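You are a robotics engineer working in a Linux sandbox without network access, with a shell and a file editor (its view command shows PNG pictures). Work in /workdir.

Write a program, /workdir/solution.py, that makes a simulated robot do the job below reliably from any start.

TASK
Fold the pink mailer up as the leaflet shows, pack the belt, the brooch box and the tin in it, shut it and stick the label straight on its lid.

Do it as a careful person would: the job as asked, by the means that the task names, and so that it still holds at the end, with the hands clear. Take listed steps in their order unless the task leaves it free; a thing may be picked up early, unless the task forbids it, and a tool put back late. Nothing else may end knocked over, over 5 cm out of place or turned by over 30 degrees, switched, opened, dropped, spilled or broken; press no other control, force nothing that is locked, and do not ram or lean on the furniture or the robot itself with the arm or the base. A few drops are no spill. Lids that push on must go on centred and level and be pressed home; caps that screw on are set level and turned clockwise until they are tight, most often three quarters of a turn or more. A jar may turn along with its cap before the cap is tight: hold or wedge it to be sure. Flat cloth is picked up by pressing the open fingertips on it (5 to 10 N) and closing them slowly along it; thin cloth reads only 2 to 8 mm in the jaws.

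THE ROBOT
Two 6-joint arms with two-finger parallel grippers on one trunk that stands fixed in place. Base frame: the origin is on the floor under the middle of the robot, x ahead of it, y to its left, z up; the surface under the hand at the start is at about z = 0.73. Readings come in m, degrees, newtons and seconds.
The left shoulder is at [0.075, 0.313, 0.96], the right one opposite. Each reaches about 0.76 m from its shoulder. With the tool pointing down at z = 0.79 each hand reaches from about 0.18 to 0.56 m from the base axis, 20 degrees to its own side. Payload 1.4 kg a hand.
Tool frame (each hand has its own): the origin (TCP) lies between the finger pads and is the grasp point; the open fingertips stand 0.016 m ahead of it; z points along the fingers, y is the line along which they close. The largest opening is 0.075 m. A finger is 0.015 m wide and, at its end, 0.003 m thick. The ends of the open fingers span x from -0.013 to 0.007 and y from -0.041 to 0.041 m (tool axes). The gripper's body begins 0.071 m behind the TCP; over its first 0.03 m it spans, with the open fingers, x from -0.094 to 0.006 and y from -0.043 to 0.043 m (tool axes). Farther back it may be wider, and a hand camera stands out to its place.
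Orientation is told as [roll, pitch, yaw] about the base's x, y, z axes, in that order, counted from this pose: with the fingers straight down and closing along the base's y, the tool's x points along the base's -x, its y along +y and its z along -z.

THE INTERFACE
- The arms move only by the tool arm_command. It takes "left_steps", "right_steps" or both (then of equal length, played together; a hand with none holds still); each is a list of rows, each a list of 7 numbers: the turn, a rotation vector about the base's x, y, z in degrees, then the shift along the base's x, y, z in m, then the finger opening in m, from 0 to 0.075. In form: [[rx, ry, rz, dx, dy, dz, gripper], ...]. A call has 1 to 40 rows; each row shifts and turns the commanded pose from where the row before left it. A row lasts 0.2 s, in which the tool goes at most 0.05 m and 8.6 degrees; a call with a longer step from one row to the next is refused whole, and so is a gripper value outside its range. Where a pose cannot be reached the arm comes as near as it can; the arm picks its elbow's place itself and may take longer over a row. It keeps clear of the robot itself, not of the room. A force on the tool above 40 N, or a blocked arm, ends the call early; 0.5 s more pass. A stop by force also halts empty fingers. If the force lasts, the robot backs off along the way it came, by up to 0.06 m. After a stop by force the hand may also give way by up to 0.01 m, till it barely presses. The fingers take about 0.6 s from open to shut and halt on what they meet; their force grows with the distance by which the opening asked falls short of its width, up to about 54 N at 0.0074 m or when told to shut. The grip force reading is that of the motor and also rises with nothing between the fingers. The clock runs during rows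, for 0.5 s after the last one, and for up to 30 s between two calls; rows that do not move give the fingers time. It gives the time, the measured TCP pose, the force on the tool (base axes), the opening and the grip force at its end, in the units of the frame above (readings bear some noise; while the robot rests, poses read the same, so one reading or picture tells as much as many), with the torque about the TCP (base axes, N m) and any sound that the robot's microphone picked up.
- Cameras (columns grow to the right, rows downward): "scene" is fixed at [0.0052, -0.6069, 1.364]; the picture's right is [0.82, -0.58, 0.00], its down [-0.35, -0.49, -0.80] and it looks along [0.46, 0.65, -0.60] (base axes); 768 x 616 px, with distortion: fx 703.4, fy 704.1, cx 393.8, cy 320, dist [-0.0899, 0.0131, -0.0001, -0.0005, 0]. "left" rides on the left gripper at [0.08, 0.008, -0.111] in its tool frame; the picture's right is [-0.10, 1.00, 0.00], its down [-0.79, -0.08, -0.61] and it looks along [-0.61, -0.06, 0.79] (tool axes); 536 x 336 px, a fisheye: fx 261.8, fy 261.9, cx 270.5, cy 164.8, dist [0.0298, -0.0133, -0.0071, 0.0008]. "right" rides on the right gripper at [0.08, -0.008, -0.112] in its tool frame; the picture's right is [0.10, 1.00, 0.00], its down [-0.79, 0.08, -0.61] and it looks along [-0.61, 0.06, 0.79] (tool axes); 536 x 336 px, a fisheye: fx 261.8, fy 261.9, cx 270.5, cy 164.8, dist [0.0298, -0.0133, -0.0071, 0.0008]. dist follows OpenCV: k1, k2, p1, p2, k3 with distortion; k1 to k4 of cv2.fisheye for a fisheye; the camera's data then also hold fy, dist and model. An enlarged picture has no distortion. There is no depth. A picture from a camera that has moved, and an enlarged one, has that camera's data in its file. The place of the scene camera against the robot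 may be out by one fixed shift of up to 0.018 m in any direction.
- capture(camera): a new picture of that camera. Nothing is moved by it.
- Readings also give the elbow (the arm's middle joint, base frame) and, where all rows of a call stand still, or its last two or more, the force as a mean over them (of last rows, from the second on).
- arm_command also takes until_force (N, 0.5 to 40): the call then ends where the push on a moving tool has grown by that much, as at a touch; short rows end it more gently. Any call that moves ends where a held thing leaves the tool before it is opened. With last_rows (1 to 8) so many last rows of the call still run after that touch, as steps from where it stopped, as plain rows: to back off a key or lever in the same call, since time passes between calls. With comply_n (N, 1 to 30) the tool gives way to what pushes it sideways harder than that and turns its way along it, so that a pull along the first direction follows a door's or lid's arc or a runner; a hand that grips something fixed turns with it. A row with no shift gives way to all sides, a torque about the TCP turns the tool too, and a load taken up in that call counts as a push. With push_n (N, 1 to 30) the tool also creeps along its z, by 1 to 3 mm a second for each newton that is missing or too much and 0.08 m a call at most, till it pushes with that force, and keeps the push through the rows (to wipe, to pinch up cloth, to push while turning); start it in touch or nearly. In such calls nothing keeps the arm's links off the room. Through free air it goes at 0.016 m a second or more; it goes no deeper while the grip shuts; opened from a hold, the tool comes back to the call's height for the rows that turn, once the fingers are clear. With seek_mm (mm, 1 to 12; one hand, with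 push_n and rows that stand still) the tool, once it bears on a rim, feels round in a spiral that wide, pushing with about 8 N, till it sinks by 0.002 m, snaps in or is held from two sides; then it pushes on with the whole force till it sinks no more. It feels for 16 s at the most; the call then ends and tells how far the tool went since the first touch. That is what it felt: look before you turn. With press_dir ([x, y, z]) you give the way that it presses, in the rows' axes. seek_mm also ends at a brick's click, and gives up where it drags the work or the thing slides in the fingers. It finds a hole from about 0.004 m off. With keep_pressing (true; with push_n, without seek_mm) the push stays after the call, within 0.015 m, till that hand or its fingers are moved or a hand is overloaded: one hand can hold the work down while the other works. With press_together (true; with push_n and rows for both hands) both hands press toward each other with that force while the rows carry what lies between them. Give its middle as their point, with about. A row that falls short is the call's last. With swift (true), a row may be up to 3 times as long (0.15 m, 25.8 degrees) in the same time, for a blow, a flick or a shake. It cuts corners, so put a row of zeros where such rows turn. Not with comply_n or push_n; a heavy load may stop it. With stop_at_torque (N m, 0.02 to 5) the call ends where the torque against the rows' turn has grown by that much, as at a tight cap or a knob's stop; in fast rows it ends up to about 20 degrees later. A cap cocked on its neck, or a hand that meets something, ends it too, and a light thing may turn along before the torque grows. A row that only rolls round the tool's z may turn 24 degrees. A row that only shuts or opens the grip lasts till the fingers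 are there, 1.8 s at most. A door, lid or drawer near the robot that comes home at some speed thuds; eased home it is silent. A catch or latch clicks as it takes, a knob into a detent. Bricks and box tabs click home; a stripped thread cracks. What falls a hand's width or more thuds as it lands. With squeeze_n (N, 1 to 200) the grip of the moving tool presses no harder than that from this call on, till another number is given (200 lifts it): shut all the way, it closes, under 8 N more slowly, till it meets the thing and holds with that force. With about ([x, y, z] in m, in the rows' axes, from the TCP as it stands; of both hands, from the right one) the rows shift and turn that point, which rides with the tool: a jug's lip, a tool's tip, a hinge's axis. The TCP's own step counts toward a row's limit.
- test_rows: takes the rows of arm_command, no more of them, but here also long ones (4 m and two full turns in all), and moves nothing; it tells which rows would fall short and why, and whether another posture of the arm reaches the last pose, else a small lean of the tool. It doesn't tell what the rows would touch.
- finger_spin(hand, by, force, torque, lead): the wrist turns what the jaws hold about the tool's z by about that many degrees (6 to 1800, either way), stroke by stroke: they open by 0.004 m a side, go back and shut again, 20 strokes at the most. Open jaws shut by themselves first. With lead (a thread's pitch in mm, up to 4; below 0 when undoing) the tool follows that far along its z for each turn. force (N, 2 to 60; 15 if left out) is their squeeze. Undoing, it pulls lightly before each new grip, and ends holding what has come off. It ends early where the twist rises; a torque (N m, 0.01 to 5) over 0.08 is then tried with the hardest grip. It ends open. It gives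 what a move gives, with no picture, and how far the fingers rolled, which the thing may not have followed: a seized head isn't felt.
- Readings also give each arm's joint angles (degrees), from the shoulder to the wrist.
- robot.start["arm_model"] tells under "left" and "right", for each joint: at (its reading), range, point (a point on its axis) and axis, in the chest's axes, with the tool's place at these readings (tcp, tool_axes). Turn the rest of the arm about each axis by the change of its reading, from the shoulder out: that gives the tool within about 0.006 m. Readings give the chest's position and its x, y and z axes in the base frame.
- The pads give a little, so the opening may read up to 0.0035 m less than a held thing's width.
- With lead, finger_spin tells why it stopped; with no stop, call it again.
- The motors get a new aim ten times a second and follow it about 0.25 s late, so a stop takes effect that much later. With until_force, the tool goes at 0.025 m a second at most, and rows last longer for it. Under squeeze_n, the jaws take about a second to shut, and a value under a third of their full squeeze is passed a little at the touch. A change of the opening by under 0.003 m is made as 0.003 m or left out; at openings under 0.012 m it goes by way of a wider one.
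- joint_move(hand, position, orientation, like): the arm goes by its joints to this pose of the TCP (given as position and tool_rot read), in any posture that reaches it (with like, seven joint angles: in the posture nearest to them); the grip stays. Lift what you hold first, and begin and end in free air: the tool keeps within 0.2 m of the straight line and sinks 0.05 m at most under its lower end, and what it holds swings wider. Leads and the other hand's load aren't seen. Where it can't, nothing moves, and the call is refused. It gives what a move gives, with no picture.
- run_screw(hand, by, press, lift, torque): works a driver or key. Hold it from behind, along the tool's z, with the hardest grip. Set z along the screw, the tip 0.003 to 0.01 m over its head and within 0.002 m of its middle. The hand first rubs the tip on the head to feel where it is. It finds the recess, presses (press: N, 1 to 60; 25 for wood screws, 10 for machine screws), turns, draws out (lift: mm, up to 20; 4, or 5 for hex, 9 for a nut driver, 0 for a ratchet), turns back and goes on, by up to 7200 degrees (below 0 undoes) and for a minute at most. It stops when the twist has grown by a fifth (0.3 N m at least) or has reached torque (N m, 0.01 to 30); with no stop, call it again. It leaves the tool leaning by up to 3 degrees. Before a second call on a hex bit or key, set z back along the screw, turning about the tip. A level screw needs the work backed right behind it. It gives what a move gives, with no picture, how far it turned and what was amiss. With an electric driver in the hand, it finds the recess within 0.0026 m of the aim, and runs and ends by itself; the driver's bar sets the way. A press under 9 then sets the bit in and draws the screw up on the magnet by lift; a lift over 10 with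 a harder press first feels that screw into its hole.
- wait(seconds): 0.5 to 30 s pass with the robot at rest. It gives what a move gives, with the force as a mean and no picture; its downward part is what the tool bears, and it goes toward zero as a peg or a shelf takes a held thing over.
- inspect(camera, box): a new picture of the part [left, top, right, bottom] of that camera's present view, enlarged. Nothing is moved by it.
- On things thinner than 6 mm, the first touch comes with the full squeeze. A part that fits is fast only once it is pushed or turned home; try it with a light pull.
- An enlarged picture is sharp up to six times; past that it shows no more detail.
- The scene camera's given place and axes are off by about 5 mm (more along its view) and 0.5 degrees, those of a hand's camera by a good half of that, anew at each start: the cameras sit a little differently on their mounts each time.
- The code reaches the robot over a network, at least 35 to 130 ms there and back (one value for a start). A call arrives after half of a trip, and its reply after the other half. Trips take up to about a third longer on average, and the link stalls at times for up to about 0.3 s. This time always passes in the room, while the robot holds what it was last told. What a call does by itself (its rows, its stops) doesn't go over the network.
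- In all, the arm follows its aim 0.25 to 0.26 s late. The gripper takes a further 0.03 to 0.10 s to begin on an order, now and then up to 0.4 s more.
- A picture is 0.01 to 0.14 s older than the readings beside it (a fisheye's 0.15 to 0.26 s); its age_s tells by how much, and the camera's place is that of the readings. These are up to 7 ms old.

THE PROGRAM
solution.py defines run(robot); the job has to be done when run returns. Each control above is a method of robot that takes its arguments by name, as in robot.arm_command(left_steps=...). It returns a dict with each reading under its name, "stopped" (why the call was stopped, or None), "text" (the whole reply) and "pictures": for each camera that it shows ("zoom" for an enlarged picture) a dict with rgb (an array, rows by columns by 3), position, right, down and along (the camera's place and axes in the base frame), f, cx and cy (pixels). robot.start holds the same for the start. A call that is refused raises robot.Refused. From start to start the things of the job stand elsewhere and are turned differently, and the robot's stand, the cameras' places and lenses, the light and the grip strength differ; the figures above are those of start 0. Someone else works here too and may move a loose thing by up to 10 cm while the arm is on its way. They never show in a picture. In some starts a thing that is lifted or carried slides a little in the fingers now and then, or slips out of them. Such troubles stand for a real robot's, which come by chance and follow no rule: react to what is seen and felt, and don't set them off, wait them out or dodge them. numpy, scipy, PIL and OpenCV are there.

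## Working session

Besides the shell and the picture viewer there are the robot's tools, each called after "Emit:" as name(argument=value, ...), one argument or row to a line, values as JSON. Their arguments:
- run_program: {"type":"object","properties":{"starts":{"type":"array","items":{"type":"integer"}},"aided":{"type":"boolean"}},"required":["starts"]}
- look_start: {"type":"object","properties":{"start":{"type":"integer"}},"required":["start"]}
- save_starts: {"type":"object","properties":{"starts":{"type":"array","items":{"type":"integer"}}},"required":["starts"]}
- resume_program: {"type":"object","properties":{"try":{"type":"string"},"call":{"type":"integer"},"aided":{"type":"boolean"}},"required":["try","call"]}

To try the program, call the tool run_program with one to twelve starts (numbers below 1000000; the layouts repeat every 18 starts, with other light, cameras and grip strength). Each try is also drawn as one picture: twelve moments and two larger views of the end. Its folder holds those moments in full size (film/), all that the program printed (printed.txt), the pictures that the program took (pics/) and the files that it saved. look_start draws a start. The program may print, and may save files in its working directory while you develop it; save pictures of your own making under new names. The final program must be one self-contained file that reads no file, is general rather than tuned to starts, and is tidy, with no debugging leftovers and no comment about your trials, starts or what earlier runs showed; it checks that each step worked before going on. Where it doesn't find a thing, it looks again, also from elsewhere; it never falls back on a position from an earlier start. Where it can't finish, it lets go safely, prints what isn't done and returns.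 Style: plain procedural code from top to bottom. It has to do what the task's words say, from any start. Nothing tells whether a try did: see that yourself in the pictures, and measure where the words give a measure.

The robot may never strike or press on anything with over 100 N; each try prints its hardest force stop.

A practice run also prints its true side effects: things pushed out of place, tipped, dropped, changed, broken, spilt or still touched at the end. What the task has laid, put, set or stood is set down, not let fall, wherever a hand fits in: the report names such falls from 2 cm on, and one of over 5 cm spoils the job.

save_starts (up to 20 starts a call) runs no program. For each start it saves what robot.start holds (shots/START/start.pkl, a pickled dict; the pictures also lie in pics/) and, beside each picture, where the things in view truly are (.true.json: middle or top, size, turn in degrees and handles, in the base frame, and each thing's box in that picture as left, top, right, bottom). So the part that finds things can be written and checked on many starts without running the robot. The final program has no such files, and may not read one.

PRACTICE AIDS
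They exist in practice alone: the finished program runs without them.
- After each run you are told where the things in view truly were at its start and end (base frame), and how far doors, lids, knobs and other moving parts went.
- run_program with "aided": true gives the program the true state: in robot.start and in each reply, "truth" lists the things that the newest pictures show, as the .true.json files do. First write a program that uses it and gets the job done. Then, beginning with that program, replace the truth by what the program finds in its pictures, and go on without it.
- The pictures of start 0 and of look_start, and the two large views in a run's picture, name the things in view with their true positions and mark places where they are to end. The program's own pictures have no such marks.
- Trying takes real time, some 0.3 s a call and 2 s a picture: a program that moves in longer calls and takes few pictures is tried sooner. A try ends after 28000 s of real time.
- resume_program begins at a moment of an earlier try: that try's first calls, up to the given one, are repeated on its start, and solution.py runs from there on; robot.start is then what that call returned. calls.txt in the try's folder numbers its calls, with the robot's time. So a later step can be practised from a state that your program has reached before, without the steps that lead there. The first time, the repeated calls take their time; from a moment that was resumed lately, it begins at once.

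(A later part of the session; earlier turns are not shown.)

```bash
cd /workdir && cat src/75_fold.py src/99_run.py
```

```text
# ---------------------------------------------------------------- the front and back walls

def pry_path(point, normal, side, top, chord):
    """One finger stands on the card, the other on the table just outside its edge; they shut, and the hand rocks."""
    point, normal = on_mailer(*point, 0), along_mailer(*normal, 0)
    R = axes(-cos(2.3) * UP - sin(2.3) * normal, side * cross(normal, UP))
    heel = -int(np.sign(normal @ R[:, 1]))

    def at(lift=0.0, gap=75.0, down=0.0, lean=0.0, share=1.0, angle=0.0, **more):
        way = pose(point - 71 * normal + (CARD + lift) * UP, turn(angle * cross(normal, UP)) @ R, gap,
                   -down * UP - lean * normal, heel)
        return dict(way, finger=heel * share, **more)

    return [at(25), at(5), at(down=16, share=0.3), at(0, 71, 16, 4, 0.3, shut=chord - 6),
            *(at(0, 71 - a / 12, 18 + a / 4, 4, 1, a, shut=chord - 6) for a in np.arange(0, top + 1, 4.0))]


def pry(hand, path):
    """Bend a flat panel up far enough for a finger to get under it."""
    enter(hand, path)
    move({hand: path[1]}, speed=8)
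    settle(hand)
    land(hand, path[2])
    move({hand: path[3]}, speed=2, rest=4, squeeze_n=12)
    move({hand: path[4:]}, spin=3)
    snap(hand); show(hand, f"pried {read_gap(hand):.1f}")  #dev
    way = shifted(path[-1], shut=75)
    ARM[hand]["way_out"] = []
    move({hand: [way, way, slack(way), slack(way, 8), shifted(path[0], 18 * UP)]}, speed=8, push=6, squeeze_n=200)


def front_pries():
    return [pry_path((x, -114.7), (0, -1), side, 24, 61) for x in (35, -35) for side in (1, -1)]


def front_sweep(x, tilt, swing, side, start):
    """A finger's pad takes the front wall by its rim and carries it over."""
    R = slanted(tilt, 90 + swing, 90 * side)
    finger = int(np.sign(R[:, 1] @ along_mailer(0, -1, 0)))

    def at(angle, away=0.0, inward=0.0, onward=0.0):
        out, ahead = along_mailer(0, -cos(angle), sin(angle)), along_mailer(0, sin(angle), cos(angle))
        rim = on_mailer(x, -54, CARD / 2) + 60.7 * out - CARD / 2 * ahead
        beyond = along_mailer(0, sin(tilt), -cos(tilt)) if angle < 90 - tilt else -out
        depth = min(np.interp(angle, (9, 45), (9.5, 16)), ((rim - MAILER["place"])[2] - 2) / cos(tilt))
        return pose(rim + depth * beyond + along_mailer(0, -away, 0),
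                    slanted(tilt + np.interp(angle, (90, 140), (0, 14)), 90 + swing, 90 * side),
                    np.interp(angle, (60, 100), (75, 30)), onward * ahead - inward * out, finger)

    bite = np.interp(start, (20, 45), (5, 0))
    return [shifted(at(start, 12), 25 * UP), at(start, 12), at(start, 1), at(start, 0, bite),
            *(at(a, 0, np.interp(a, (20, 45), (4, 0)), 2.5) for a in (*np.arange(start + 6, 143, 8), 148))]


def front_sweeps(hand, start):
    s = SIDE[hand]
    return (front_sweep(s * x, tilt, s * swing, side, start) for tilt in (25, 20, 16) for x in (25, -25, 50, -50)
            for swing in (0, 15) for side in (1, -1))


def raise_front_wall():
    """One hand pries the wall up and then carries it over, while the other one holds the base."""
    start, hands = float(fold("front wall")), HANDS[::-1]
    options = [[work(hand, front_pries())] * (start < 5) + [work(hand, front_sweeps(hand, max(start, 9)), (0, 30), 18)] for hand in hands]
    supported, toll = ([(-35, -127, 0), (35, -127, 0)], 150) if start < 5 else (BASE_CORNERS, 900)
    place, yaw, number = find_place(options, supported, toll, front_holds())
    hand = hands[number]
    if not is_here(place, yaw):
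        drag(place, yaw)
    elif start < 5:
        pry(hand, roomiest(hand, front_pries()))
        MAILER["folds"]["front wall"] = 9.0
    else:
        sweep_front_wall(hand, best_path(options[number][-1]))


def sweep_front_wall(hand, path):
    x = in_mailer(path[0]["p"])[0]
    enter(hand, path)
    hold(other(hand), [(x, 30), (0.5 * x, 30), (-0.3 * x, 30)], path[::3] + path[-1:], [{"front wall": a} for a in (90, 120, 142)], 18, (0,))
    move({hand: path[1]}, speed=5)
    settle(hand)
    move({hand: path[2:4]}, speed=3, push=2)
    snap(hand); show(hand, "touch", path[0]["finger"])  #dev
    follow(hand, path[4:], on_mailer(0, -54, CARD / 2), along_mailer(-1, 0, 0), 4)
    pause(5)
    closeup(); show(hand, "swept", path[0]["finger"])  #dev
    back = [way for way in path[::-1] if in_mailer(contact(way))[1] > -75]
    release(hand, back + [shifted(back[-1], 45 * UP)])
    MAILER["folds"]["front wall"] = 82.0


def back_pries(hand):
    return [pry_path((99 * SIDE[hand], 111.6), (0, 1), side, 28, 58) for side in (1, -1)]


def back_sweep(s, pitches, swings, last_reach, start):
    """The shut fingers slide flat under the lid's far end and carry the lid, and with it the back wall, over."""
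    def at(angle, x, force=0.7):
        r = np.interp(angle, (0, 30, 120, 138), (186, 188, 178, last_reach))
        pitch, swing = (np.interp(angle, (50, 130), values) for values in (pitches, swings))
        return pose(on_mailer(s * x, 54 + r * cos(angle), max(6, r * sin(angle))),
                    tool((-s * cos(pitch) * cos(swing), cos(pitch) * sin(swing), -sin(pitch)), -Y_AXIS),
                    0, force * along_mailer(0, -sin(angle), cos(angle)))

    begin = max(0, start - 14)
    angles = [a for a in (*range(10, 131, 10), 138) if a > begin]
    return [shifted(at(begin, 95, 0), 30 * UP if start < 20 else along_mailer(50 * s, 0, 0)), at(begin, 95, 0), at(begin, 56, 0),
            *(at(a, np.interp(a, (0, 30), (57, 45))) for a in angles), at(142, 45, 2), at(146, 45, 3)]


def back_sweeps(hand, start):
    return (back_sweep(SIDE[hand], (pitch, last[0]), (swing, last[1]), reach, start) for reach in (85, 105)
            for pitch in (24, 28, 32) for swing in (15, 25, 35, 45) for last in ((55, 0), (50, 15), (65, 15)))


def raise_back_wall():
    """One hand pries the wall up by an ear and then carries it over by the lid."""
    flat, start = bool(fold("back wall") < 6.5), fold("back wall") + 0.6 * fold("lid")
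    options = [[work(hand, back_pries(hand))] * flat + [work(hand, back_sweeps(hand, max(start, 9)), (-160 * SIDE[hand], 0))] for hand in HANDS]
    place, yaw, number = find_place(options, BASE_CORNERS, 120 if flat else 900, front_holds(hands_for_front()))
    hand = HANDS[number]
    if not is_here(place, yaw):
        hold_front(HANDS[::-1], place, yaw)
    elif flat:
        pry(hand, roomiest(hand, back_pries(hand)))
        MAILER["folds"]["back wall"] = 9.0
    else:
        sweep_back_wall(hand, best_path(options[number][-1]), start < 30)


def sweep_back_wall(hand, path, unbroken):
    """The lid's weight and the crease's spring are too much for a hold on a side flap, until the crease has been broken."""
    holder, s = other(hand), SIDE[other(hand)]
    angles = np.array([angle_of(*(in_mailer(way["p"])[1:] - (54, 0))) for way in path])
    enter(hand, path)
    if unbroken:
        first = [way for way, angle in zip(path, angles) if angle < 95]
        hold(holder, [(0, -10), (30 * s, -10)], first[::3] + first[-1:], [{"back wall": a, "lid": 6} for a in (70, 86)], 16)
        move({hand: path[1]}, speed=6)
        settle(hand)
        move({hand: path[2]}, speed=4)
        move({hand: first[3:]}, speed=10)
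        closeup(); show(hand, "first")  #dev
        move({hand: [slack(way) for way in first[:4:-1]]}, speed=12)
        release(holder)
        MAILER["folds"]["back wall"] = 45.0
    rest = path[6:] if unbroken else path[1:]
    hold(holder, [(s * x, y) for x, y in ((170, 0), (150, 0), (160, -15), (185, -10))], rest[::3] + rest[-1:],
         [{"back wall": a} for a in (70, 90, 110, 125, 140, 150)], 16, (60, 45))
    move({hand: rest}, speed=10)
    pause(5)
    closeup(); show(hand, "swept")  #dev
    back = [way for way, angle in zip(path[2:], angles[2:]) if angle > 62][::-1]
    release(hand, back + [shifted(back[-1], along_mailer(-70 * s, 0, 20))])
    MAILER["folds"].update({"back wall": 80.0, "lid": 0.0})


# ---------------------------------------------------------------- the ears and the sides

def ear_approaches(hand):
    """Roughly how a hand comes to its back ear."""
    s = SIDE[hand]
    for tilt in (23, 34, 12):
        R = tool((-s * 0.8 * sin(tilt), -0.6 * sin(tilt), -cos(tilt)), (-s * 0.2, -1, 0))
        yield [pose(on_mailer(s * x, 74, z), R) for x, z in ((151, 40), (151, 28), (125, 10))]


def place_for_sides(hands, ears=()):
    """Where these hands can take the front wall and roll their sides, and those can fold their ears."""
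    here = MAILER["place"], MAILER["yaw"]
    works = [work(hand, paths) for hand in hands for paths in (roll_paths(hand), front_pinches(hand, *here))]
    return find_place([works + [work(hand, ear_approaches(hand)) for hand in ears]])[:2]


def ear_is_in(name):
    return fold(name) > 78


def ears(hand):
    return [f"{hand} {end} ear" for end in ("front", "back")]


def ears_are_in(hand):
    return all(map(ear_is_in, ears(hand)))


def fold_ears(hand):
    """A hand folds the ears on its own side, while the other one holds the front wall."""
    if hold_front(HANDS if hands_for_front() == [hand] else [other(hand)], *place_for_sides(HANDS, [hand])) == hand:
        return
    bear(other(hand), 10)
    look("back wall")
    for name, y in zip(ears(hand), (-64, 64)):
        if not ear_is_in(name):
            fold_flap(hand, name, (85 * SIDE[hand], y), 160, (1.6, 1.0), 40)


def hold_back_ear():
    """The right hand pinches its back ear and holds the back wall upright by it, so that no ear props up a wall's top."""
    def at(angle, gap, **more):
        point = vec(84, 54, CARD / 2) + 28 * vec(0, cos(angle), sin(angle)) + 21 * vec(0, -sin(angle), cos(angle))
        return dict(pose(on_mailer(*point), slanted(angle - 46, 90), gap), **more)

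    def way_in(way):
        return [shifted(way, 45 * UP - 20 * way["R"][:, 2]), way]

    start = fold("back wall")
    pinch("right", way_in(at(start, 34)))
    move({"right": [at(angle, CARD, shut=0) for angle in np.linspace(start, 91, 4)]}, spin=3, rest=0)
    ARM["right"]["way_out"] = way_in(at(91, 30))[::-1]
    bear("right", 10)
    MAILER["folds"]["back wall"] = 91.0


def side_panels(hand):
    return [f"{hand} {part}" for part in ("outer wall", "wall top", "inner wall")]


def side_is_locked(hand):
    outer, top, inner = map(fold, side_panels(hand))
    return outer > 82 and outer + top + inner > 255


def astride(hand, z, force=0.0, x=84.5, gap=10.0, **more):
    """The fingers on both faces of a side wall, and the palm's edge over its top."""
    return dict(pose(on_mailer(SIDE[hand] * x, 32, z), slanted(48, 90), gap, -force * UP), **more)


def roll_path(hand, forward_tilt, inward_tilt):
    """The outer finger lifts the side flap; the inner one rolls its end over and down."""
    s = SIDE[hand]
    crease = vec(88 * s, 0, CARD / 2)

    def ray(angle):
        return vec(s * cos(angle), 0, sin(angle))

    def way(point, push, angle, force, gap=0.0):
        R = (turn(np.interp(angle, (20, 135, 195, 240), (inward_tilt, 23, 20, 3)) * along_mailer(0, s, 0))
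             @ slanted(np.interp(angle, (90, 220), (forward_tilt, 48)), 90))
        point = point - push * (CARD / 2 + np.abs(along_mailer(*push) @ R) @ (4.5, 1.5, 0))
        return pose(on_mailer(*point), R, gap, force * along_mailer(*push), s)

    def lift(angle, r, force=0.8):
        return way(crease + r * ray(angle), ray(angle + 90), angle, force)

    def roll(bend):
        point = crease + 61.5 * UP + 7 * ray(90 + bend / 2) + 38 * ray(90 + bend) + np.interp(bend, (0, 120), (0, 28)) * Y_AXIS
        gap = (94 + np.interp(bend, (90, 140), (12, 0)) - s * point[0]) * np.interp(bend, (15, 60), (0, 1))
        return way(point, ray(180 + bend), 90 + bend, 1.5, min(gap, 75))

    return [shifted(lift(14, 158, 0), 15 * UP), lift(14, 148, 0), lift(14, 116, 0),
            *(lift(a, np.interp(a, (20, 90), (116, 107))) for a in (22, 32, 43, 54, 66, 78, 90)),
            *(roll(bend) for bend in range(15, 136, 15))]


def roll_paths(hand):
    return (roll_path(hand, a, b) for a in (35, 25, 45, 15) for b in (30, 20, 40))


def roll_side(hand):
    """The holding hand tips the mailer so that a finger gets under the side flap, which is then rolled over the ears."""
    s, holder = SIDE[hand], other(hand)
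    path = roomiest(hand, roll_paths(hand), [folded(without=side_panels(hand))])
    grip, tip, pivot = ARM[holder]["aim"], turn(13 * along_mailer(0, -s, 0)), on_mailer(-s * 88, 0, 0)
    enter(hand, path)
    move({holder: [slack(grip), dict(slack(grip), p=pivot + tip @ (grip["p"] - pivot), R=tip @ grip["R"])]}, spin=2.5)
    closeup(); show(holder, "rocked")  #dev
    move({hand: path[1:3]}, speed=8, rest=0)
    move({holder: [slack(grip), grip], hand: path[3]}, spin=2)
    move({hand: path[4:16]}, speed=7, rest=0)
    STATE["heard"] = ""
    ARM[hand]["way_out"] = [astride(hand, z, 0, 80, 30) for z in (10, 20, 45, 80)]
    move({hand: path[16:] + [astride(hand, 22, 0, 79, 28)]}, speed=5, squeeze_n=6)
    closeup(); show(hand, f"rolled {read_gap(hand):.1f}", s)  #dev


def lock_side(hand):
    """Squeeze the double wall shut and press on its top till the tabs click into their slots."""
    move({hand: astride(hand, 16, 0, 79, 28)}, speed=4)
    move({hand: astride(hand, 18, shut=0)}, speed=3, rest=4, squeeze_n=200)
    for force, squeeze in ((0, 9), (12, 9), (18, 9), (24, 9), (24, 6), (24, 3)):
        note("lock", force, squeeze, read_gap(hand), STATE["heard"])  #dev
        if "click" in STATE["heard"]:
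            break
        move({hand: astride(hand, 11 if force else 18, force, shut=0)}, speed=3, push=3, rest=3, squeeze_n=squeeze)
    closeup(); show(hand, f"locked {read_gap(hand):.1f} {STATE['heard']}")  #dev
    if "click" not in STATE["heard"]:
        raise Failed(f"the {hand} side's tabs did not click")
    MAILER["folds"].update(dict.fromkeys(side_panels(hand) + ["front wall", "back wall"], 90.0))
    move({hand: [astride(hand, 16, 0, 83, 18), astride(hand, 11, 20, 83, 18)]}, speed=3, rest=2, squeeze_n=200)
    move({hand: astride(hand, 16, 0, 83, 18)}, speed=3, rest=0)


def fold_left_side():
    hold_back_ear()
    look(*ears("left"))
    roll_side("left")
    lock_side("left")


def fold_right_side():
    way = astride("left", 16, gap=30)
    enter("left", [shifted(way, 64 * UP), way])
    settle("left")
    move({"left": way}, speed=10)
    move({"left": astride("left", 16, shut=0)}, rest=3, squeeze_n=200)
    if not 6 < read_gap("left") < 13:
        raise Failed("the left hand did not get hold of its side wall")
    ARM["left"]["holding"] = True
    slide("left", *place_for_sides(["right"]))
    bear("left", 10)
    look()
    roll_side("right")
    lock_side("right")


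# ---------------------------------------------------------------- the job

def repeat(step, is_done, panels, tries):
    """Work at a step, look at what came of it, and go on till it is done."""
    for _ in range(tries):
        if is_done():
            return
        try:
            step()
        except Failed as trouble:
            print("Trouble:", trouble)
            note("TROUBLE", trouble)  #dev
        withdraw()
        look(*panels)
    if not is_done():
        raise Failed("it did not work in several tries")


def get_ready():
    calibrate()
    survey()


def do_front_wall():
    repeat(raise_front_wall, lambda: fold("front wall") > 72, ["front wall"], 7)


def do_back_wall():
    repeat(raise_back_wall, lambda: fold("back wall") > 70, ["front wall", "back wall", "lid"], 7)


def do_right_ears():
    repeat(lambda: fold_ears("right"), lambda: ears_are_in("right"), ["front wall", "back wall", *ears("right")], 4)


def do_left_ears():
    repeat(lambda: fold_ears("left"), lambda: ears_are_in("left"), ["front wall", "back wall", *ears("left")], 4)


def do_left_side():
    repeat(fold_left_side, lambda: side_is_locked("left"), ["back wall", "left back ear", *side_panels("left")], 3)


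def do_right_side():
    repeat(fold_right_side, lambda: side_is_locked("right"), side_panels("right"), 3)


def do_packing():
    for name in GOODS:
        for attempt in range(7):
            here, inside = THINGS[name]["foot"], on_mailer(0, 0, CARD)
            look_for(name, "left", [here, inside, (here + inside) / 2, THINGS["tray"]["foot"], here + (60, 90, 0), here - (60, 90, 0)])
            if is_packed(name):
                break
            if attempt == 6:
                raise Failed(f"the {name} is not in the mailer")
            try:
                pack(name)
            except Failed as trouble:
                print("Trouble:", trouble)
                note("TROUBLE", trouble)  #dev
                release("left")
            STATE["at work on"] = ()
    withdraw()
    look("lid")


def do_left_flaps():
    repeat(fold_tuck_and_left_wing, lambda: tuck_is_folded() and wing_is_folded("left"), ["lid", "tuck", "left lid wing"], 4)


def do_right_wing():
    repeat(fold_right_wing, lambda: wing_is_folded("right"), ["lid", "tuck", "right lid wing"], 3)


def do_lid():
    repeat(shut_lid, lid_is_shut, ["lid", "tuck"], 2)


def do_label():
    repeat(stick_label, label_is_on, [], 4)


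STEPS = [get_ready, do_front_wall, do_back_wall, do_right_ears, do_left_ears, do_left_side, do_right_side, do_packing,
         do_left_flaps, do_right_wing, do_lid, do_label]
```

```bash
cd /workdir && cat src/80_pack.py
```

```text
# ---------------------------------------------------------------- packing

# Each thing's width in the jaws, the hand's tilt, where it is set down and to which X it is then pushed.
GOODS = {"brooch box": dict(width=50, tilt=38, spot=(20, 24), push=42),
         "belt": dict(width=52, tilt=36, spot=(-21, 21), push=-38),
         "tin": dict(width=46, tilt=24, spot=(-1, -17), push=None)}
GRIP_HEIGHT = 6.0


def is_packed(name):
    """Inside, and clear of where the lid's flaps come down."""
    x, y, _ = in_mailer(THINGS[name]["foot"])
    return abs(x) < 74 - GOODS[name]["width"] / 2 and GOODS[name]["width"] / 2 - 46 < y < 36


def grip_pose(foot, tilt, heading, gap):
    ahead = along_mailer(cos(heading), sin(heading), 0)
    return pose(foot + GRIP_HEIGHT * UP + tilt / 12 * ahead, slanted(tilt, heading), gap)


def grips(name, foot, tilts, yaw=None):
    """Ways down onto a thing: onto a box by two of its faces, onto the others from any side."""
    square = name == "brooch box" and yaw is not None
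    headings = yaw - MAILER["yaw"] + np.arange(0, 360, 90) if square else np.arange(0, 360, 10)
    for tilt in tilts:
        for heading in sorted(headings, key=lambda a: abs(wrap(a - 90))):
            way = grip_pose(foot, tilt, heading, GOODS[name]["width"] + (12 if is_inside(foot) else 20))
            yield [shifted(way, 55 * UP), shifted(way, 20 * UP), way]


def halfway_place(name, tilt):
    """A free place on the table where a thing can be set down as it is held, and taken again as it has to be."""
    around = outline_points()
    places = plane_grid(STATE["table edge"] + np.arange(60, 400, 30), np.arange(60, 480, 30), MAILER["place"][2]).reshape(-1, 3)
    for foot in sorted(places, key=lambda place: np.linalg.norm(place[:2] - (430, 240))):
        if min(box_gaps(foot, ROOM.values()), np.linalg.norm(around - foot, axis=1).min() - 30) > 55:
            cost, path = least_crowded("left", grips(name, foot, [tilt]))
            if cost < 40:
                return path[-1]
    raise Failed(f"there is no free place for the {name}")


def pick(name, path):
    """Go down onto a thing, making sure on the way that it is still there, and lift it."""
    hand = "left"
    enter(hand, path)
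    for level in (0, 1):
        move({hand: path[level]}, speed=12)
        settle(hand)
        was = THINGS[name]["foot"]
        view = take(hand)
        keep("thing", [view])  #dev
        if not spot(name, [view], was, 24) or np.linalg.norm(THINGS[name]["foot"] - was) > 20:
            raise Failed(f"the {name} is not where it was")
        path = [shifted(way, THINGS[name]["foot"] - was) for way in path]
        ARM[hand]["way_out"] = path[::-1]
    move({hand: path[1:]}, speed=4, rest=0)
    move({hand: shifted(path[2], gap=GOODS[name]["width"], shut=0)}, rest=5, squeeze_n=20)
    snap(hand); show(hand, f"grip {read_gap(hand):.1f}")  #dev
    if not -9 < read_gap(hand) - GOODS[name]["width"] < 3:
        raise Failed(f"the {name} was not gripped squarely")
    move({hand: shifted(path[0], gap=read_gap(hand), shut=0)}, speed=10, rest=0)
    ARM[hand]["way_out"] = []


def put(name, down):
    """Carry what the left hand holds to a pose, set it down and open the fingers."""
    hand, width = "left", read_gap("left")
    down = dict(down, gap=width, shut=0)
    travel(hand, shifted(down, along_mailer(0, -8, 85)), bulk=24)
    settle(hand)
    snap(hand); show(hand, f"over {read_gap(hand):.1f}")  #dev
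    if read_gap(hand) < width - 12:
        raise Failed(f"the {name} slipped out of the fingers")
    free = pose(down["p"], down["R"], width + 7)
    ARM[hand]["way_out"] = [free, shifted(free, 55 * UP), shifted(free, along_mailer(0, -8, 85))]
    move({hand: [shifted(down, 55 * UP), shifted(down, 8 * UP)]}, speed=8, rest=0)
    move({hand: shifted(down, -1 * UP, force=-2 * UP)}, speed=2, push=1)
    snap(hand); show(hand, "down"); things()  #dev
    move({hand: [free, free, shifted(free, 24 * UP)]}, speed=6, rest=0, squeeze_n=200)
    THINGS[name] = dict(THINGS[name], foot=on_ground(down["p"]))


def push_aside(name, down, width):
    """The hand does not fit beside a side wall, so a thing is pushed there with the shut fingers."""
    goods, hand = GOODS[name], "left"
    s = np.sign(goods["push"])
    behind = shifted(down, along_mailer(-s * (width / 2 + 11), 0, 1), gap=0.0)
    end = shifted(behind, along_mailer(goods["push"] - goods["spot"][0] + s * 8, 0, 0))
    back = shifted(end, along_mailer(-s * 6, 0, 0))
    move({hand: [shifted(down, 24 * UP, gap=0.0), shifted(behind, 23 * UP)]}, speed=10, rest=0)
    ARM[hand]["way_out"] = [back, shifted(back, along_mailer(0, -6, 75))]
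    move({hand: [behind, end, end, back]}, speed=5, rest=0)


def pack(name):
    """A thing that cannot be taken at the tilt at which it goes into the mailer is first moved to a handier place."""
    goods, thing = GOODS[name], THINGS[name]
    STATE["at work on"] = ("tray", *GOODS)
    ROOM.pop(name, None)
    cost, path = least_crowded("left", grips(name, thing["foot"], goods["tilt"] + vec(0, 4, -4, 8, 12), thing["yaw"]))
    direct = cost < 450
    if not direct:
        path = roomiest("left", grips(name, thing["foot"], range(0, 53, 4), thing["yaw"]))
    note("room", "left", cost)  #dev
    tilt = np.degrees(np.arccos(-path[0]["R"][2, 2]))
    down = (grip_pose(on_mailer(*goods["spot"], CARD), np.clip(tilt, goods["tilt"], goods["tilt"] + 8), 90, 0) if direct
            else halfway_place(name, tilt))
    pick(name, path)
    width = read_gap("left")
    put(name, down)
    if direct and goods["push"]:
        push_aside(name, down, width)
    release("left")
    snap("left"); things()  #dev


# ---------------------------------------------------------------- the lid

def pinch_lid(hand):
    """Take the upright lid by its edge, over its flat wing."""
    s = SIDE[hand]
    across, up, _ = panel_axes("lid")

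    def path(pitch, y, flip):
        way = pose(on_mailer(*on_panel("lid", s * 63, y)), tool(-s * cos(pitch) * across - sin(pitch) * up, flip * up), 36)
        return [shifted(way, -82 * way["R"][:, 2]), shifted(way, -40 * way["R"][:, 2]), way]

    pinch(hand, roomiest(hand, (path(pitch, y, flip) for pitch, y in ((22, 146), (30, 145), (38, 143)) for flip in (1, -1)),
                         [folded({"tuck": 100}, ("lid", hand + " lid wing"))]))
    bear(hand, 10)


def pinch_tuck(hand):
    """Take the folded tuck flap, and so keep the lid upright."""
    s = SIDE[hand]
    across, along, face = panel_axes("tuck")

    def path(slant, flip):
        z = -s * sin(slant) * across - cos(slant) * along
        way = pose(on_mailer(*on_panel("tuck", s * 35, 240)), tool(z, flip * cross(z, face)), 30)
        return [shifted(way, -62 * way["R"][:, 2]), way]

    pinch(hand, roomiest(hand, (path(slant, flip) for slant in (45, 35, 55, 25, 65) for flip in (1, -1)),
                         [folded(without=("tuck",))]))
    bear(hand, 6, on_mailer(*on_panel("lid", s * 20, 218.5)))


def tuck_is_folded():
    return fold("tuck") > 52


def wing_is_folded(hand):
    return fold(hand + " lid wing") > 86.5


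def fold_tuck_and_left_wing():
    """The tuck flap is left short of square, so that its spring will hold the lid shut."""
    pinch_lid("right")
    look("lid", "tuck", "left lid wing")
    if not tuck_is_folded():
        fold_flap("left", "tuck", (-30, 218.5), 122, (6, 3), 45)
        look("lid", "tuck")
    if tuck_is_folded() and not wing_is_folded("left"):
        fold_flap("left", "left lid wing", (-77.5, 168), 165 if fold("left lid wing") < 70 else 170, (2.3, 1.2))


def fold_right_wing():
    pinch_tuck("left")
    look("lid", "tuck", "right lid wing")
    fold_flap("right", "right lid wing", (77.5, 168), 165 if fold("right lid wing") < 70 else 170, (2.6, 1.2))


def shut_path(swing, flip, first_tilt):
    """One finger bends the tuck flap in, the other leads the lid down behind it and presses it home."""
    hinge = on_panel("lid", 0, 115)

    def ray(angle):
        return vec(0, -sin(angle), cos(angle))

    def way(behind, tilt, gap, force):
        R = tool(cos(swing) * ray(180 + tilt) - sin(swing) * X_AXIS, flip * X_AXIS)
        return pose(on_mailer(*(behind + gap / 2 * ray(90 + tilt))), R, gap, along_mailer(0, *force))

    def both(lid, tuck, tilt, force, wider=0.0, rise=0.0):
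        corner = hinge + 103.5 * ray(lid)
        ahead = corner + 37 * ray(lid + tuck) + CARD / 2 * ray(lid + tuck - 90)
        line, back = ray(90 + tilt), ray(lid - 90)
        gap = wider + (CARD / 2 - (ahead - corner) @ back) / (-line @ back)
        return way(ahead - gap * line + rise * UP, tilt, gap, force)

    def one(lid, tilt, gap, force=3.5):
        return way(hinge + 72 * ray(lid) + CARD / 2 * ray(lid - 90), tilt, gap, (0, -force))

    tuck = fold("tuck")
    return [both(0, tuck, first_tilt, (0, 0), 10, 35), both(0, tuck, first_tilt, (0, 0), 10, 6), both(0, tuck, first_tilt, (0, 0), 8),
            both(0, 90, first_tilt, (0, -4), 6), both(0, 105, first_tilt, (0.3, -4.5), 5), both(2, 122, first_tilt, (0.3, -4.5)),
            *(both(lid, np.interp(lid, (0, 60), (122, 114)), np.interp(lid, (0, 60), (first_tilt, 30)),
                   (-np.interp(lid, (15, 40), (2, 0)), np.interp(lid, (15, 45), (-4.5, -2.5))))
              for lid in (10, 20, 30, 40, 50, 58, 64, 69)),
            one(71, 15, 44), one(74, 0, 48), one(82, 0, 52), one(90, 0, 52), one(90, 0, 52, 9)]


def lid_is_shut():
    return fold("lid") + fold("back wall") > 174


def shut_lid():
    path = roomiest("right", (shut_path(swing, flip, tilt) for tilt in (-14, -6) for swing in (0, 15, 30) for flip in (1, -1)), [])
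    enter("right", path)
    move({"right": path[1]}, speed=8)
    settle("right")
    for first, last in ((2, 6), (6, 8), (8, 11), (11, 14), (14, 16), (16, 18), (18, 19)):
        move({"right": path[first:last]}, speed=7, push=2)
        closeup(); show("right", f"lid {read_gap('right'):.1f}")  #dev
    release("right", [slack(path[-1]), slack(path[-1], 150)])
    MAILER["folds"].update({"lid": 90.0, "tuck": 90.0})


# ---------------------------------------------------------------- the label

LABEL_SPOT, LID_TOP = 23.0, 62.5


def label_is_on():
    x, y, z = in_mailer(THINGS["label"]["foot"])
    return abs(x - LABEL_SPOT) < 25 and abs(y) < 16 and abs(z - LID_TOP) < 8


def label_axes(yaw, pitch, swing, flip):
    """Tool axes with the jaws' plane sloping down along a label."""
    T = turn(yaw * UP) @ turn(-pitch * X_AXIS)
    z = T @ vec(-sin(swing), cos(swing), 0)
    return axes(z, flip * cross(z, T[:, 2]))


def label_pick(swing, flip):
    """(cost, path) onto the label's free end; the flatter the fingers lie, the less they bend it."""
    label = THINGS["label"]
    grip, choices = label["foot"] + turn(label["yaw"] * UP) @ vec(0, -25, 4), []
    for pitch in (32, 40, 48, 56):
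        way = pose(grip, label_axes(label["yaw"], pitch, swing, flip), 24 + (pitch - 32) / 2)
        path = [shifted(way, -35 * way["R"][:, 2]), way, shifted(way, 62 * UP, gap=0.0)]
        choices.append((least_crowded("right", [path])[0] + 0.6 * (pitch - 32) ** 2 + 0.04 * swing ** 2, path))
    return min(choices, key=lambda choice: choice[0])


def label_work():
    """Paths that take the label, bring its far end and then all of it down on the lid, and back out from under it."""
    paths, costs = [], []
    for swing in (0, 15, -15, 30, -30, 45, -45):
        for flip in (1, -1):
            cost, taking = label_pick(swing, flip)
            for pitch in (32, 40, 48, 56) if np.isfinite(cost) else ():
                R = label_axes(MAILER["yaw"], pitch, swing, flip)
                path = [pose(on_mailer(LABEL_SPOT - 1, 36 - 62 * cos(a), LID_TOP + 62 * sin(a)), R) for a in np.linspace(pitch + 4, 8, 5)]
                path.append(shifted(path[-1], along_mailer(0, -30, 3), gap=10.0, taking=taking))
                short = np.maximum(CARD_ROOM - card_gaps(arm_balls("right", stacked(path[-2:])), folded()), 0)
                paths.append(path)
                costs.append(cost + 0.4 * (pitch - 32) ** 2 + (short ** 2).sum(1).max())
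    if not paths:
        raise Failed("the label is out of reach")
    order = np.argsort(costs)
    return dict(work("right", [paths[i] for i in order]), tolls=np.sort(costs))


def stick_label():
    look_for("label", "right", [THINGS["feeder"]["foot"]] * 2)
    THINGS["feeder"] = THINGS["label"]
    furnish()
    STATE["at work on"] = ("feeder",)
    del ROOM["label"]
    job = label_work()
    place, yaw, _ = find_place([[job]], toll=250)
    if not is_here(place, yaw):
        drag(place, yaw, LID_TOP)
        return
    *lay, out = best_path(job)
    ready, grip, lifted = out["taking"]
    furnish()
    STATE["at work on"] = ("feeder", "label")
    enter("right", [ready, grip])
    settle("right")
    snap("right")  #dev
    move({"right": grip}, speed=5)
    settle("right")
    move({"right": shifted(grip, gap=0.0)}, rest=4, squeeze_n=200)
    snap("right"); lab("shut")  #dev
    ARM["right"]["way_out"] = []
    move({"right": lifted}, speed=3)
    snap("right"); lab("lifted")  #dev
    del ROOM["label"]
    travel("right", shifted(lay[0], 25 * UP), bulk=10)
    settle("right")
    snap("right"); closeup(130); lab("over")  #dev
    move({"right": lay}, speed=3)
    free = shifted(lay[-1], 3 * UP, gap=10.0)
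    away = [shifted(out, along_mailer(*step)) for step in ((0, -8, 30), (70, -8, 55), (140, 0, 80))]
    hold("left", [(LABEL_SPOT, 22, LID_TOP)], [free, out, *away], [], 6, (24, 0))
    move({"right": free}, rest=3)
    move({"right": out}, speed=2, rest=0)
    move({"right": away}, rest=0)
    go_home("right")
    first = ARM["left"]["aim"]
    for y in (8, -6, -20, -32, 33):
        way, last = shifted(first, along_mailer(0, y - 22, 0)), ARM["left"]["aim"]
        move({"left": [slack(last), slack(last, 7), slack(way, 7)]}, speed=6, rest=0)
        ARM["left"]["way_out"] = [slack(way), slack(way, 8), slack(way, 25)]
        land("left", way)
    release("left")
    closeup(130); lab("end")  #dev
    look_for("label", "left", [on_mailer(LABEL_SPOT, 0, LID_TOP)] * 2)
```

```bash
cd /workdir && cat src/40_vision.py src/45_look.py
```

```text
# ---------------------------------------------------------------- pictures

def camera_pose(view):
    """Where a hand's camera truly was, by the present calibration."""
    hand, q = view["camera"], view["q"]
    p, R = forward(hand, q + joint_error(hand, q, view["load"]))[:2]
    mount = ARM[hand]["mount"]
    return p + R @ (view["mounted"][0] + mount[:3]), R @ turn(mount[3:]) @ view["mounted"][1]


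def take(camera):
    view = dict(STATE["robot"].capture(camera=camera)["pictures"][camera], camera=camera)
    view["eye"], view["axes"] = given_pose(view)
    if camera in HANDS:
        p, R = read_pose(camera)
        view.update(q=read_joints(camera), load=ARM[camera]["load"], gap=read_gap(camera),
                    mounted=(R.T @ (view["eye"] - p), R.T @ view["axes"]))
        view["eye"], view["axes"] = camera_pose(view)
    view["arms"] = {hand: pose(*true_pose(hand), read_gap(hand)) for hand in HANDS}
    add_features(view)
    return view


def arm_mask(view):
    """Where the arms, the gripper that carries the camera too, or the picture's border may hide something."""
    mask = np.ones(view["rgb"].shape[:2], np.uint8)
    mask[3:-3, 3:-3] = 0
    if view.get("model") == "fisheye":
        rows, columns = np.indices(mask.shape)
        mask[np.hypot(columns - view["cx"], rows - view["cy"]) > 1.03 * view["f"]] = 1
    spokes = np.array([np.eye(3), -np.eye(3)]).reshape(6, 3)
    spokes = unit(np.vstack([spokes, spokes + np.roll(spokes, 1, 0), spokes + np.roll(spokes, 2, 0)]))
    for hand, way in view["arms"].items():
        own = hand == view["camera"]
        pixels = project(view, arm_balls(hand, way)[:, None] + (RADII + (2 if own else 7))[:, None, None] * spokes)
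        parts = [np.flatnonzero((GRIPPER[:, 4] == finger) & (GRIPPER[:, 2] > -110)) for finger in (1, -1, 0)]
        for part in parts + ([] if own else [[i - 1, i] for i in range(parts[2][-1] + 1, len(RADII))]):
            corners = pixels[part].reshape(-1, 2)
            corners = corners[np.abs(corners - (view["cx"], view["cy"])).max(1) < 2 * view["f"]]
            if len(corners):
                cv2.fillConvexPoly(mask, cv2.convexHull(corners.astype(np.int32)), 1)
    return mask.astype(np.float32)


def add_features(view):
    """'pink' is high on the card; 'hidden' marks the border and what is as dark as a gripper."""
    rgb = view["rgb"].astype(np.float32)
    pink = cv2.GaussianBlur((rgb[..., 0] + rgb[..., 2]) / 2 - 0.8 * rgb[..., 1], (0, 0), 0.8)
    light = cv2.GaussianBlur(rgb.mean(2), (0, 0), 1.5)
    hue = cv2.GaussianBlur((rgb[..., 0] + rgb[..., 2]) / 2 - rgb[..., 1], (0, 0), 2)
    dark = (light < 0.5 * np.median(light[hue >= np.percentile(hue, 96)])).astype(np.uint8)
    hidden = cv2.dilate(cv2.morphologyEx(dark, cv2.MORPH_OPEN, np.ones((7, 7))), np.ones((9, 9)))
    hidden[:2] = hidden[-2:] = hidden[:, :2] = hidden[:, -2:] = 1
    view.update({"pink": pink, "hidden": hidden.astype(np.float32), "behind arms": arm_mask(view)})


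def project(view, points, eye=None, camera_axes=None):
    """Pixels of points; far outside the picture for those that the lens cannot see."""
    q = (points - (view["eye"] if eye is None else eye)) @ (view["axes"] if camera_axes is None else camera_axes)
    radius = np.hypot(q[..., 0], q[..., 1]) + 1e-9
    angle = np.arctan2(radius, q[..., 2])
    k = view.get("dist", np.zeros(5))
    if view.get("model") == "fisheye":
        seen, t = angle < 1.25, angle
        scale = t * (1 + k[0] * t ** 2 + k[1] * t ** 4 + k[2] * t ** 6 + k[3] * t ** 8) / radius
    else:
        seen, t = angle < 0.9, np.tan(angle)
        scale = t * (1 + k[0] * t ** 2 + k[1] * t ** 4 + k[4] * t ** 6) / radius
    scale = np.where(seen, scale, 5 / radius)
    return np.stack([view["f"] * scale * q[..., 0] + view["cx"],
                     view.get("fy", view["f"]) * scale * q[..., 1] + view["cy"]], -1)


def sample(image, pixels):
    flat = pixels.reshape(len(pixels), -1, 2).astype(np.float32)
    values = cv2.remap(image, flat[..., 0], flat[..., 1], cv2.INTER_LINEAR, borderMode=cv2.BORDER_REPLICATE)
    return values.reshape(pixels.shape[:-1] + image.shape[2:])


def plane_grid(xs, ys, z):
    x, y = np.meshgrid(xs, ys, indexing="ij")
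    return np.stack([x, y, np.full_like(x, z, dtype=float)], -1)


# ---------------------------------------------------------------- finding the flat blank

def search_blank(view):
    """(score, place, yaw) of the flat blank, to a few centimetres."""
    cell = 5.0
    grid = plane_grid(np.arange(0, 900, cell), np.arange(-650, 550, cell), MAILER["place"][2])
    pixels = project(view, grid)
    rgb = sample(view["rgb"], pixels).astype(np.float32)
    seen = (sample(view["hidden"], pixels) < 0.5).astype(np.float32)
    pink = ((rgb[..., 0] + rgb[..., 2]) / 2 - rgb[..., 1]) / (rgb.mean(2) + 20)
    pink = np.clip(pink - np.percentile(pink[seen > 0], 35), 0, 0.07) * seen
    best = (0.0, MAILER["place"], MAILER["yaw"])
    for yaw in np.arange(-150.0, -29, 4):
        inside = np.zeros((131, 131), np.float32)
        for panel in PANELS.values():
            corners = panel["outline"] @ turn(yaw * UP)[:2, :2].T / cell + 65
            cv2.fillPoly(inside, [np.round(corners[:, ::-1]).astype(np.int32)], 1)
        around = cv2.dilate(inside, np.ones((13, 13))) - inside
        sums = [cv2.filter2D(image, -1, mask, borderType=cv2.BORDER_CONSTANT)
                for mask in (inside, around) for image in (pink, seen)]
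        score = (sums[0] / (sums[1] + 50) - sums[2] / (sums[3] + 50)) * np.sqrt(np.abs(sums[1] * sums[3]))
        at = np.unravel_index(score.argmax(), score.shape)
        if score[at] > best[0]:
            best = (float(score[at]), grid[at], yaw)
    return best


def cut_edges(mailer, eye):
    """Points on the cut edges that the eye sees, steps along and out from them, and which have no card behind."""
    frames = panel_frames(mailer)
    points, along, out, slots = [], [], [], []
    for name, (R, t) in frames.items():
        cuts = PANELS[name]["cuts"]
        face = np.sign((eye - t) @ R[:, 2]) * CARD / 2 * R[:, 2]
        points.append(cuts[:, :2] @ R[:, :2].T + t + face)
        along.append(cuts[:, 2:] @ R[:, :2].T)
        out.append((cuts[:, :1:-1] * (1, -1)) @ R[:, :2].T)
        slots += [name == "base"] * len(cuts)
    points, along, out = np.vstack(points), np.vstack(along), np.vstack(out)
    seen = first_hit(frames, eye, points - 0.3 * out) > 0.99
    free = np.isinf(first_hit(frames, eye, points + 4 * out)) | slots
    return points[seen], along[seen], out[seen], free[seen]


def edge_pixels(view, points, along, out, eye=None, camera_axes=None):
    """Pixels of edge points and the edges' outward normals in the picture."""
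    pixels, ahead, beside = (project(view, points + step, eye, camera_axes) for step in (0, along, out))
    normals = unit((ahead - pixels)[:, ::-1] * (1, -1) + 1e-9)
    return pixels, normals * np.where(((beside - pixels) * normals).sum(1) < 0, -1, 1)[:, None]


def nearest_drop(view, pixels, normals, reach):
    """Along each normal, how far off the picture's pink falls most steeply, and by how much."""
    steps = np.arange(-reach - 1, reach + 1.1, 0.5)
    line = pixels[:, None] + steps[:, None] * normals[:, None]
    profile = np.mean([sample(view["pink"], line + k * normals[:, None, ::-1] * (1, -1)) for k in (-1, 0, 1)], 0)
    steps = steps[2:-2]
    drop = (profile[:, :-4] - profile[:, 4:]) * (1 - sample(view["hidden"], line[:, 2:-2]))
    best = np.clip((drop * np.exp(-0.5 * (steps / reach) ** 2)).argmax(1), 1, len(steps) - 2)
    before, peak, after = (drop[np.arange(len(best)), best + k] for k in (-1, 0, 1))
    shift = 0.25 * np.clip((before - after) / np.minimum(before - 2 * peak + after, -1e-6), -2, 2)
    return steps[best] + shift, peak * (sample(view["hidden"], pixels) < 0.1)


def locate_camera(view, doubt):
    """Fit the camera's pose to the flat blank's edges. Gives (eye, axes, covariance), or None."""
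    eye, camera_axes = view["eye"], view["axes"]
    points, along, out, free = cut_edges(MAILER, eye)
    soft = cv2.GaussianBlur(view["pink"], (0, 0), 3)

    def contrast(swing):
        pixels, normals = edge_pixels(view, points[free], along[free], out[free], eye, camera_axes @ turn(swing))
        a, b = pixels - 4 * normals, pixels + 4 * normals
        return ((sample(soft, a) - sample(soft, b)) * (1 - sample(view["hidden"], a)) * (1 - sample(view["hidden"], b))).sum()

    swings = np.arange(-doubt, doubt + 0.1, 1.5)
    camera_axes = camera_axes @ turn(max(((a, b, c) for a in swings for b in swings for c in swings[::2]), key=contrast))
    prior = np.diag(4 / vec(12, 12, 12, 3, 3, 3) ** 2)
    for reach in (12, 8, 5, 3, 3):
        pixels, normals = edge_pixels(view, points, along, out, eye, camera_axes)
        shift, drop = nearest_drop(view, pixels, normals, reach)
        if (drop > 0).sum() < 80:
            return None
        use = (drop > max(1.5, 0.25 * np.percentile(drop[drop > 0], 85))) & (free | (reach <= 3))
        found = (pixels + shift[:, None] * normals)[use]

        def misses(x):
            return ((project(view, points[use], eye + x[:3], turn(x[3:]) @ camera_axes) - found) * normals[use]).sum(1)

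        for _ in range(4):
            miss = misses(np.zeros(6))
            slope = np.array([(misses(0.01 * e) - miss) / 0.01 for e in np.eye(6)]).T
            weighted = slope / (1 + (miss / max(0.5, reach / 5)) ** 2)[:, None]
            information = weighted.T @ slope + prior
            x = -np.linalg.solve(information, weighted.T @ miss + prior @ np.r_[eye - view["eye"], 0, 0, 0])
            eye, camera_axes = eye + x[:3], turn(x[3:]) @ camera_axes
    if (np.abs(miss) < 1).sum() < max(90, 0.72 * len(miss)):
        return None
    return eye, camera_axes, 2 * np.linalg.inv(information)


def fingertip_corner(view, side):
    """The corner of a fingertip that the hand's own camera sees against what lies ahead, in tool axes."""
    return vec(4.3, side * (view["gap"] / 2 + 2.0), 0)


def find_fingertip(view, side):
    """Pixel of an open fingertip, if it stands out against a light ground."""
    u, v = np.round(project(view, fingertip_corner(view, side), *view["mounted"])).astype(int)
    patch = view["rgb"][v - 20:v + 20, u - 24:u + 24].astype(np.float32).mean(2)
    patch = cv2.resize(patch, None, fx=4, fy=4, interpolation=cv2.INTER_CUBIC)
    finger, ground = np.percentile(patch[-24:], 8), np.median(patch[:60])
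    if ground < 1.8 * finger or np.percentile(patch[:24], 2) < 0.7 * ground:
        return None
    dark = cv2.morphologyEx((patch < (finger + ground) / 2).astype(np.uint8), cv2.MORPH_OPEN, np.ones((9, 9)))
    parts = cv2.connectedComponents(dark)[1]
    rows, columns = np.nonzero(parts == np.bincount(parts[-1], dark[-1]).argmax())
    top = columns[rows < rows.min() + 12]
    off = vec((top.mean() - 1.5) / 4 - 24, (rows.min() - 2) / 4 - 20)
    return vec(u, v) + off if np.ptp(top) <= 40 and np.linalg.norm(off) < 14 else None


def adjust_arms(views, touches=()):
    """Find the joints' offsets and sag, the cameras' mounts and the blank's place that explain all views and touches."""
    place, yaw = vec(*MAILER["place"][:2], TABLE), MAILER["yaw"]
    tips = {}
    for view in views:
        for side, pixel in view["tips"].items():
            tips.setdefault((view["camera"], side), (view, []))[1].append(pixel)

    def misses(x):
        for hand, values in zip(HANDS, USUAL_ERRORS + ERROR_SPREAD * x[4:].reshape(2, 3, 6)):
            ARM[hand].update(zip(("offset", "sag", "mount"), values))
        MAILER.update(place=place + x[:3] * (40, 40, 0.7), yaw=yaw + 8 * x[3])
        frame, out = turn(MAILER["yaw"] * UP), [x]
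        for view in views:
            eye, camera_axes = camera_pose(view)
            seen_eye, seen_axes, whiten = view["seen"]
            miss = whiten @ np.r_[eye - on_mailer(*seen_eye), rotvec(camera_axes @ (frame @ seen_axes).T)]
            out.append(miss / (1 + miss @ miss / 25) ** 0.25)
        for (hand, side), (view, pixels) in tips.items():
            mount, (eye, camera_axes) = ARM[hand]["mount"], view["mounted"]
            pixel = project(view, fingertip_corner(view, side), eye + mount[:3], turn(mount[3:]) @ camera_axes)
            out.append((pixel - np.median(pixels, 0)) / 0.6)
        for hand, q, load in touches:
            p, R = forward(hand, q + joint_error(hand, q, load))[:2]
            miss = (p[2] - overhang(R) - MAILER["place"][2] - CARD) / 0.5
            out.append([miss / (1 + miss ** 2 / 9) ** 0.4])
        return np.concatenate(out)

    misses(least_squares(misses, np.zeros(4 + 2 * USUAL_ERRORS.size), xtol=1e-4, ftol=1e-4).x)
    for hand in HANDS:
        q = ARM[hand]["q"]
        ARM[hand]["aim"] = pose(*forward(hand, q + joint_error(hand, q))[:2], ARM[hand]["aim"]["gap"])


def study(view, doubt):
    """Add to a hand's view where its camera stood on the blank and where its fingertips showed."""
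    located = locate_camera(view, doubt)
    if located is None:
        return False
    eye, camera_axes, covariance = located
    play = jacobian(view["camera"], view["q"], eye) * vec(0.08, 0.08, 0.1, 0.15, 0.15, 0.15)
    whiten = np.linalg.cholesky(np.linalg.inv(covariance + play @ play.T + np.diag([0.1] * 3 + [0.002] * 3))).T
    view["seen"] = (in_mailer(eye), turn(-MAILER["yaw"] * UP) @ camera_axes, whiten)
    tips = {side: find_fingertip(view, side) for side in (1, -1) if view["gap"] > 70}
    view["tips"] = {side: pixel for side, pixel in tips.items() if pixel is not None}
    return True


# ---------------------------------------------------------------- looking at the mailer as it is folded

def view_poses(hand, eye, target):
    """Poses, rolled every way, in which the hand's camera sees a target just over its fingers."""
    place, camera_axes = ARM[hand]["camera"]
    ahead = unit(target - eye)
    aimed = axes(ahead, cross(ahead, Y_AXIS + 0.01)) @ turn(vec(-13, 0, 0)) @ camera_axes.T
    R = np.array([turn(roll * ahead) @ aimed for roll in range(0, 360, 15)])
    return pose(eye - R @ place, R, 75)


def view_from(hand, eyes, target):
    """A picture from the first of some places that the hand's camera can take, or None."""
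    for eye in eyes:
        ways = view_poses(hand, eye, target)
        q, margin = inverse(hand, ways["p"], ways["R"])
        fit = np.flatnonzero((margin > 10) & (clearance(hand, ways) > 35))
        if len(fit):
            best = fit[np.abs(q[fit] - ARM[hand]["q"]).sum(1).argmin()]
            travel(hand, pose(ways["p"][best], ways["R"][best], 75), rest=2)
            return take(hand)
    note("no view", hand, in_mailer(eyes[0]))  #dev
    return None


def mailer_views(hand):
    s = SIDE[hand]
    views = []
    for x, y, z in ((190, -90, 270), (270, 50, 230), (70, -30, 380)):
        eyes = [on_mailer(s * (x + dx), y + dy, z + dz) for dx, dy, dz in
                ((0, 0, 0), (0, 0, 35), (30, 25, 35), (30, -30, 35), (60, 0, 70), (0, 50, 70), (90, -40, 70))]
        views.append(view_from(hand, eyes, on_mailer(0, 15, 55)))
    return [view for view in views if view]


def look(*names):
    """With the hands that are free, find where the mailer lies and how far these panels are folded."""
    views = []
    for hand in HANDS:
        if not ARM[hand]["way_out"]:
            views += mailer_views(hand)
            go_home(hand)
    fit_mailer(views, names)
```

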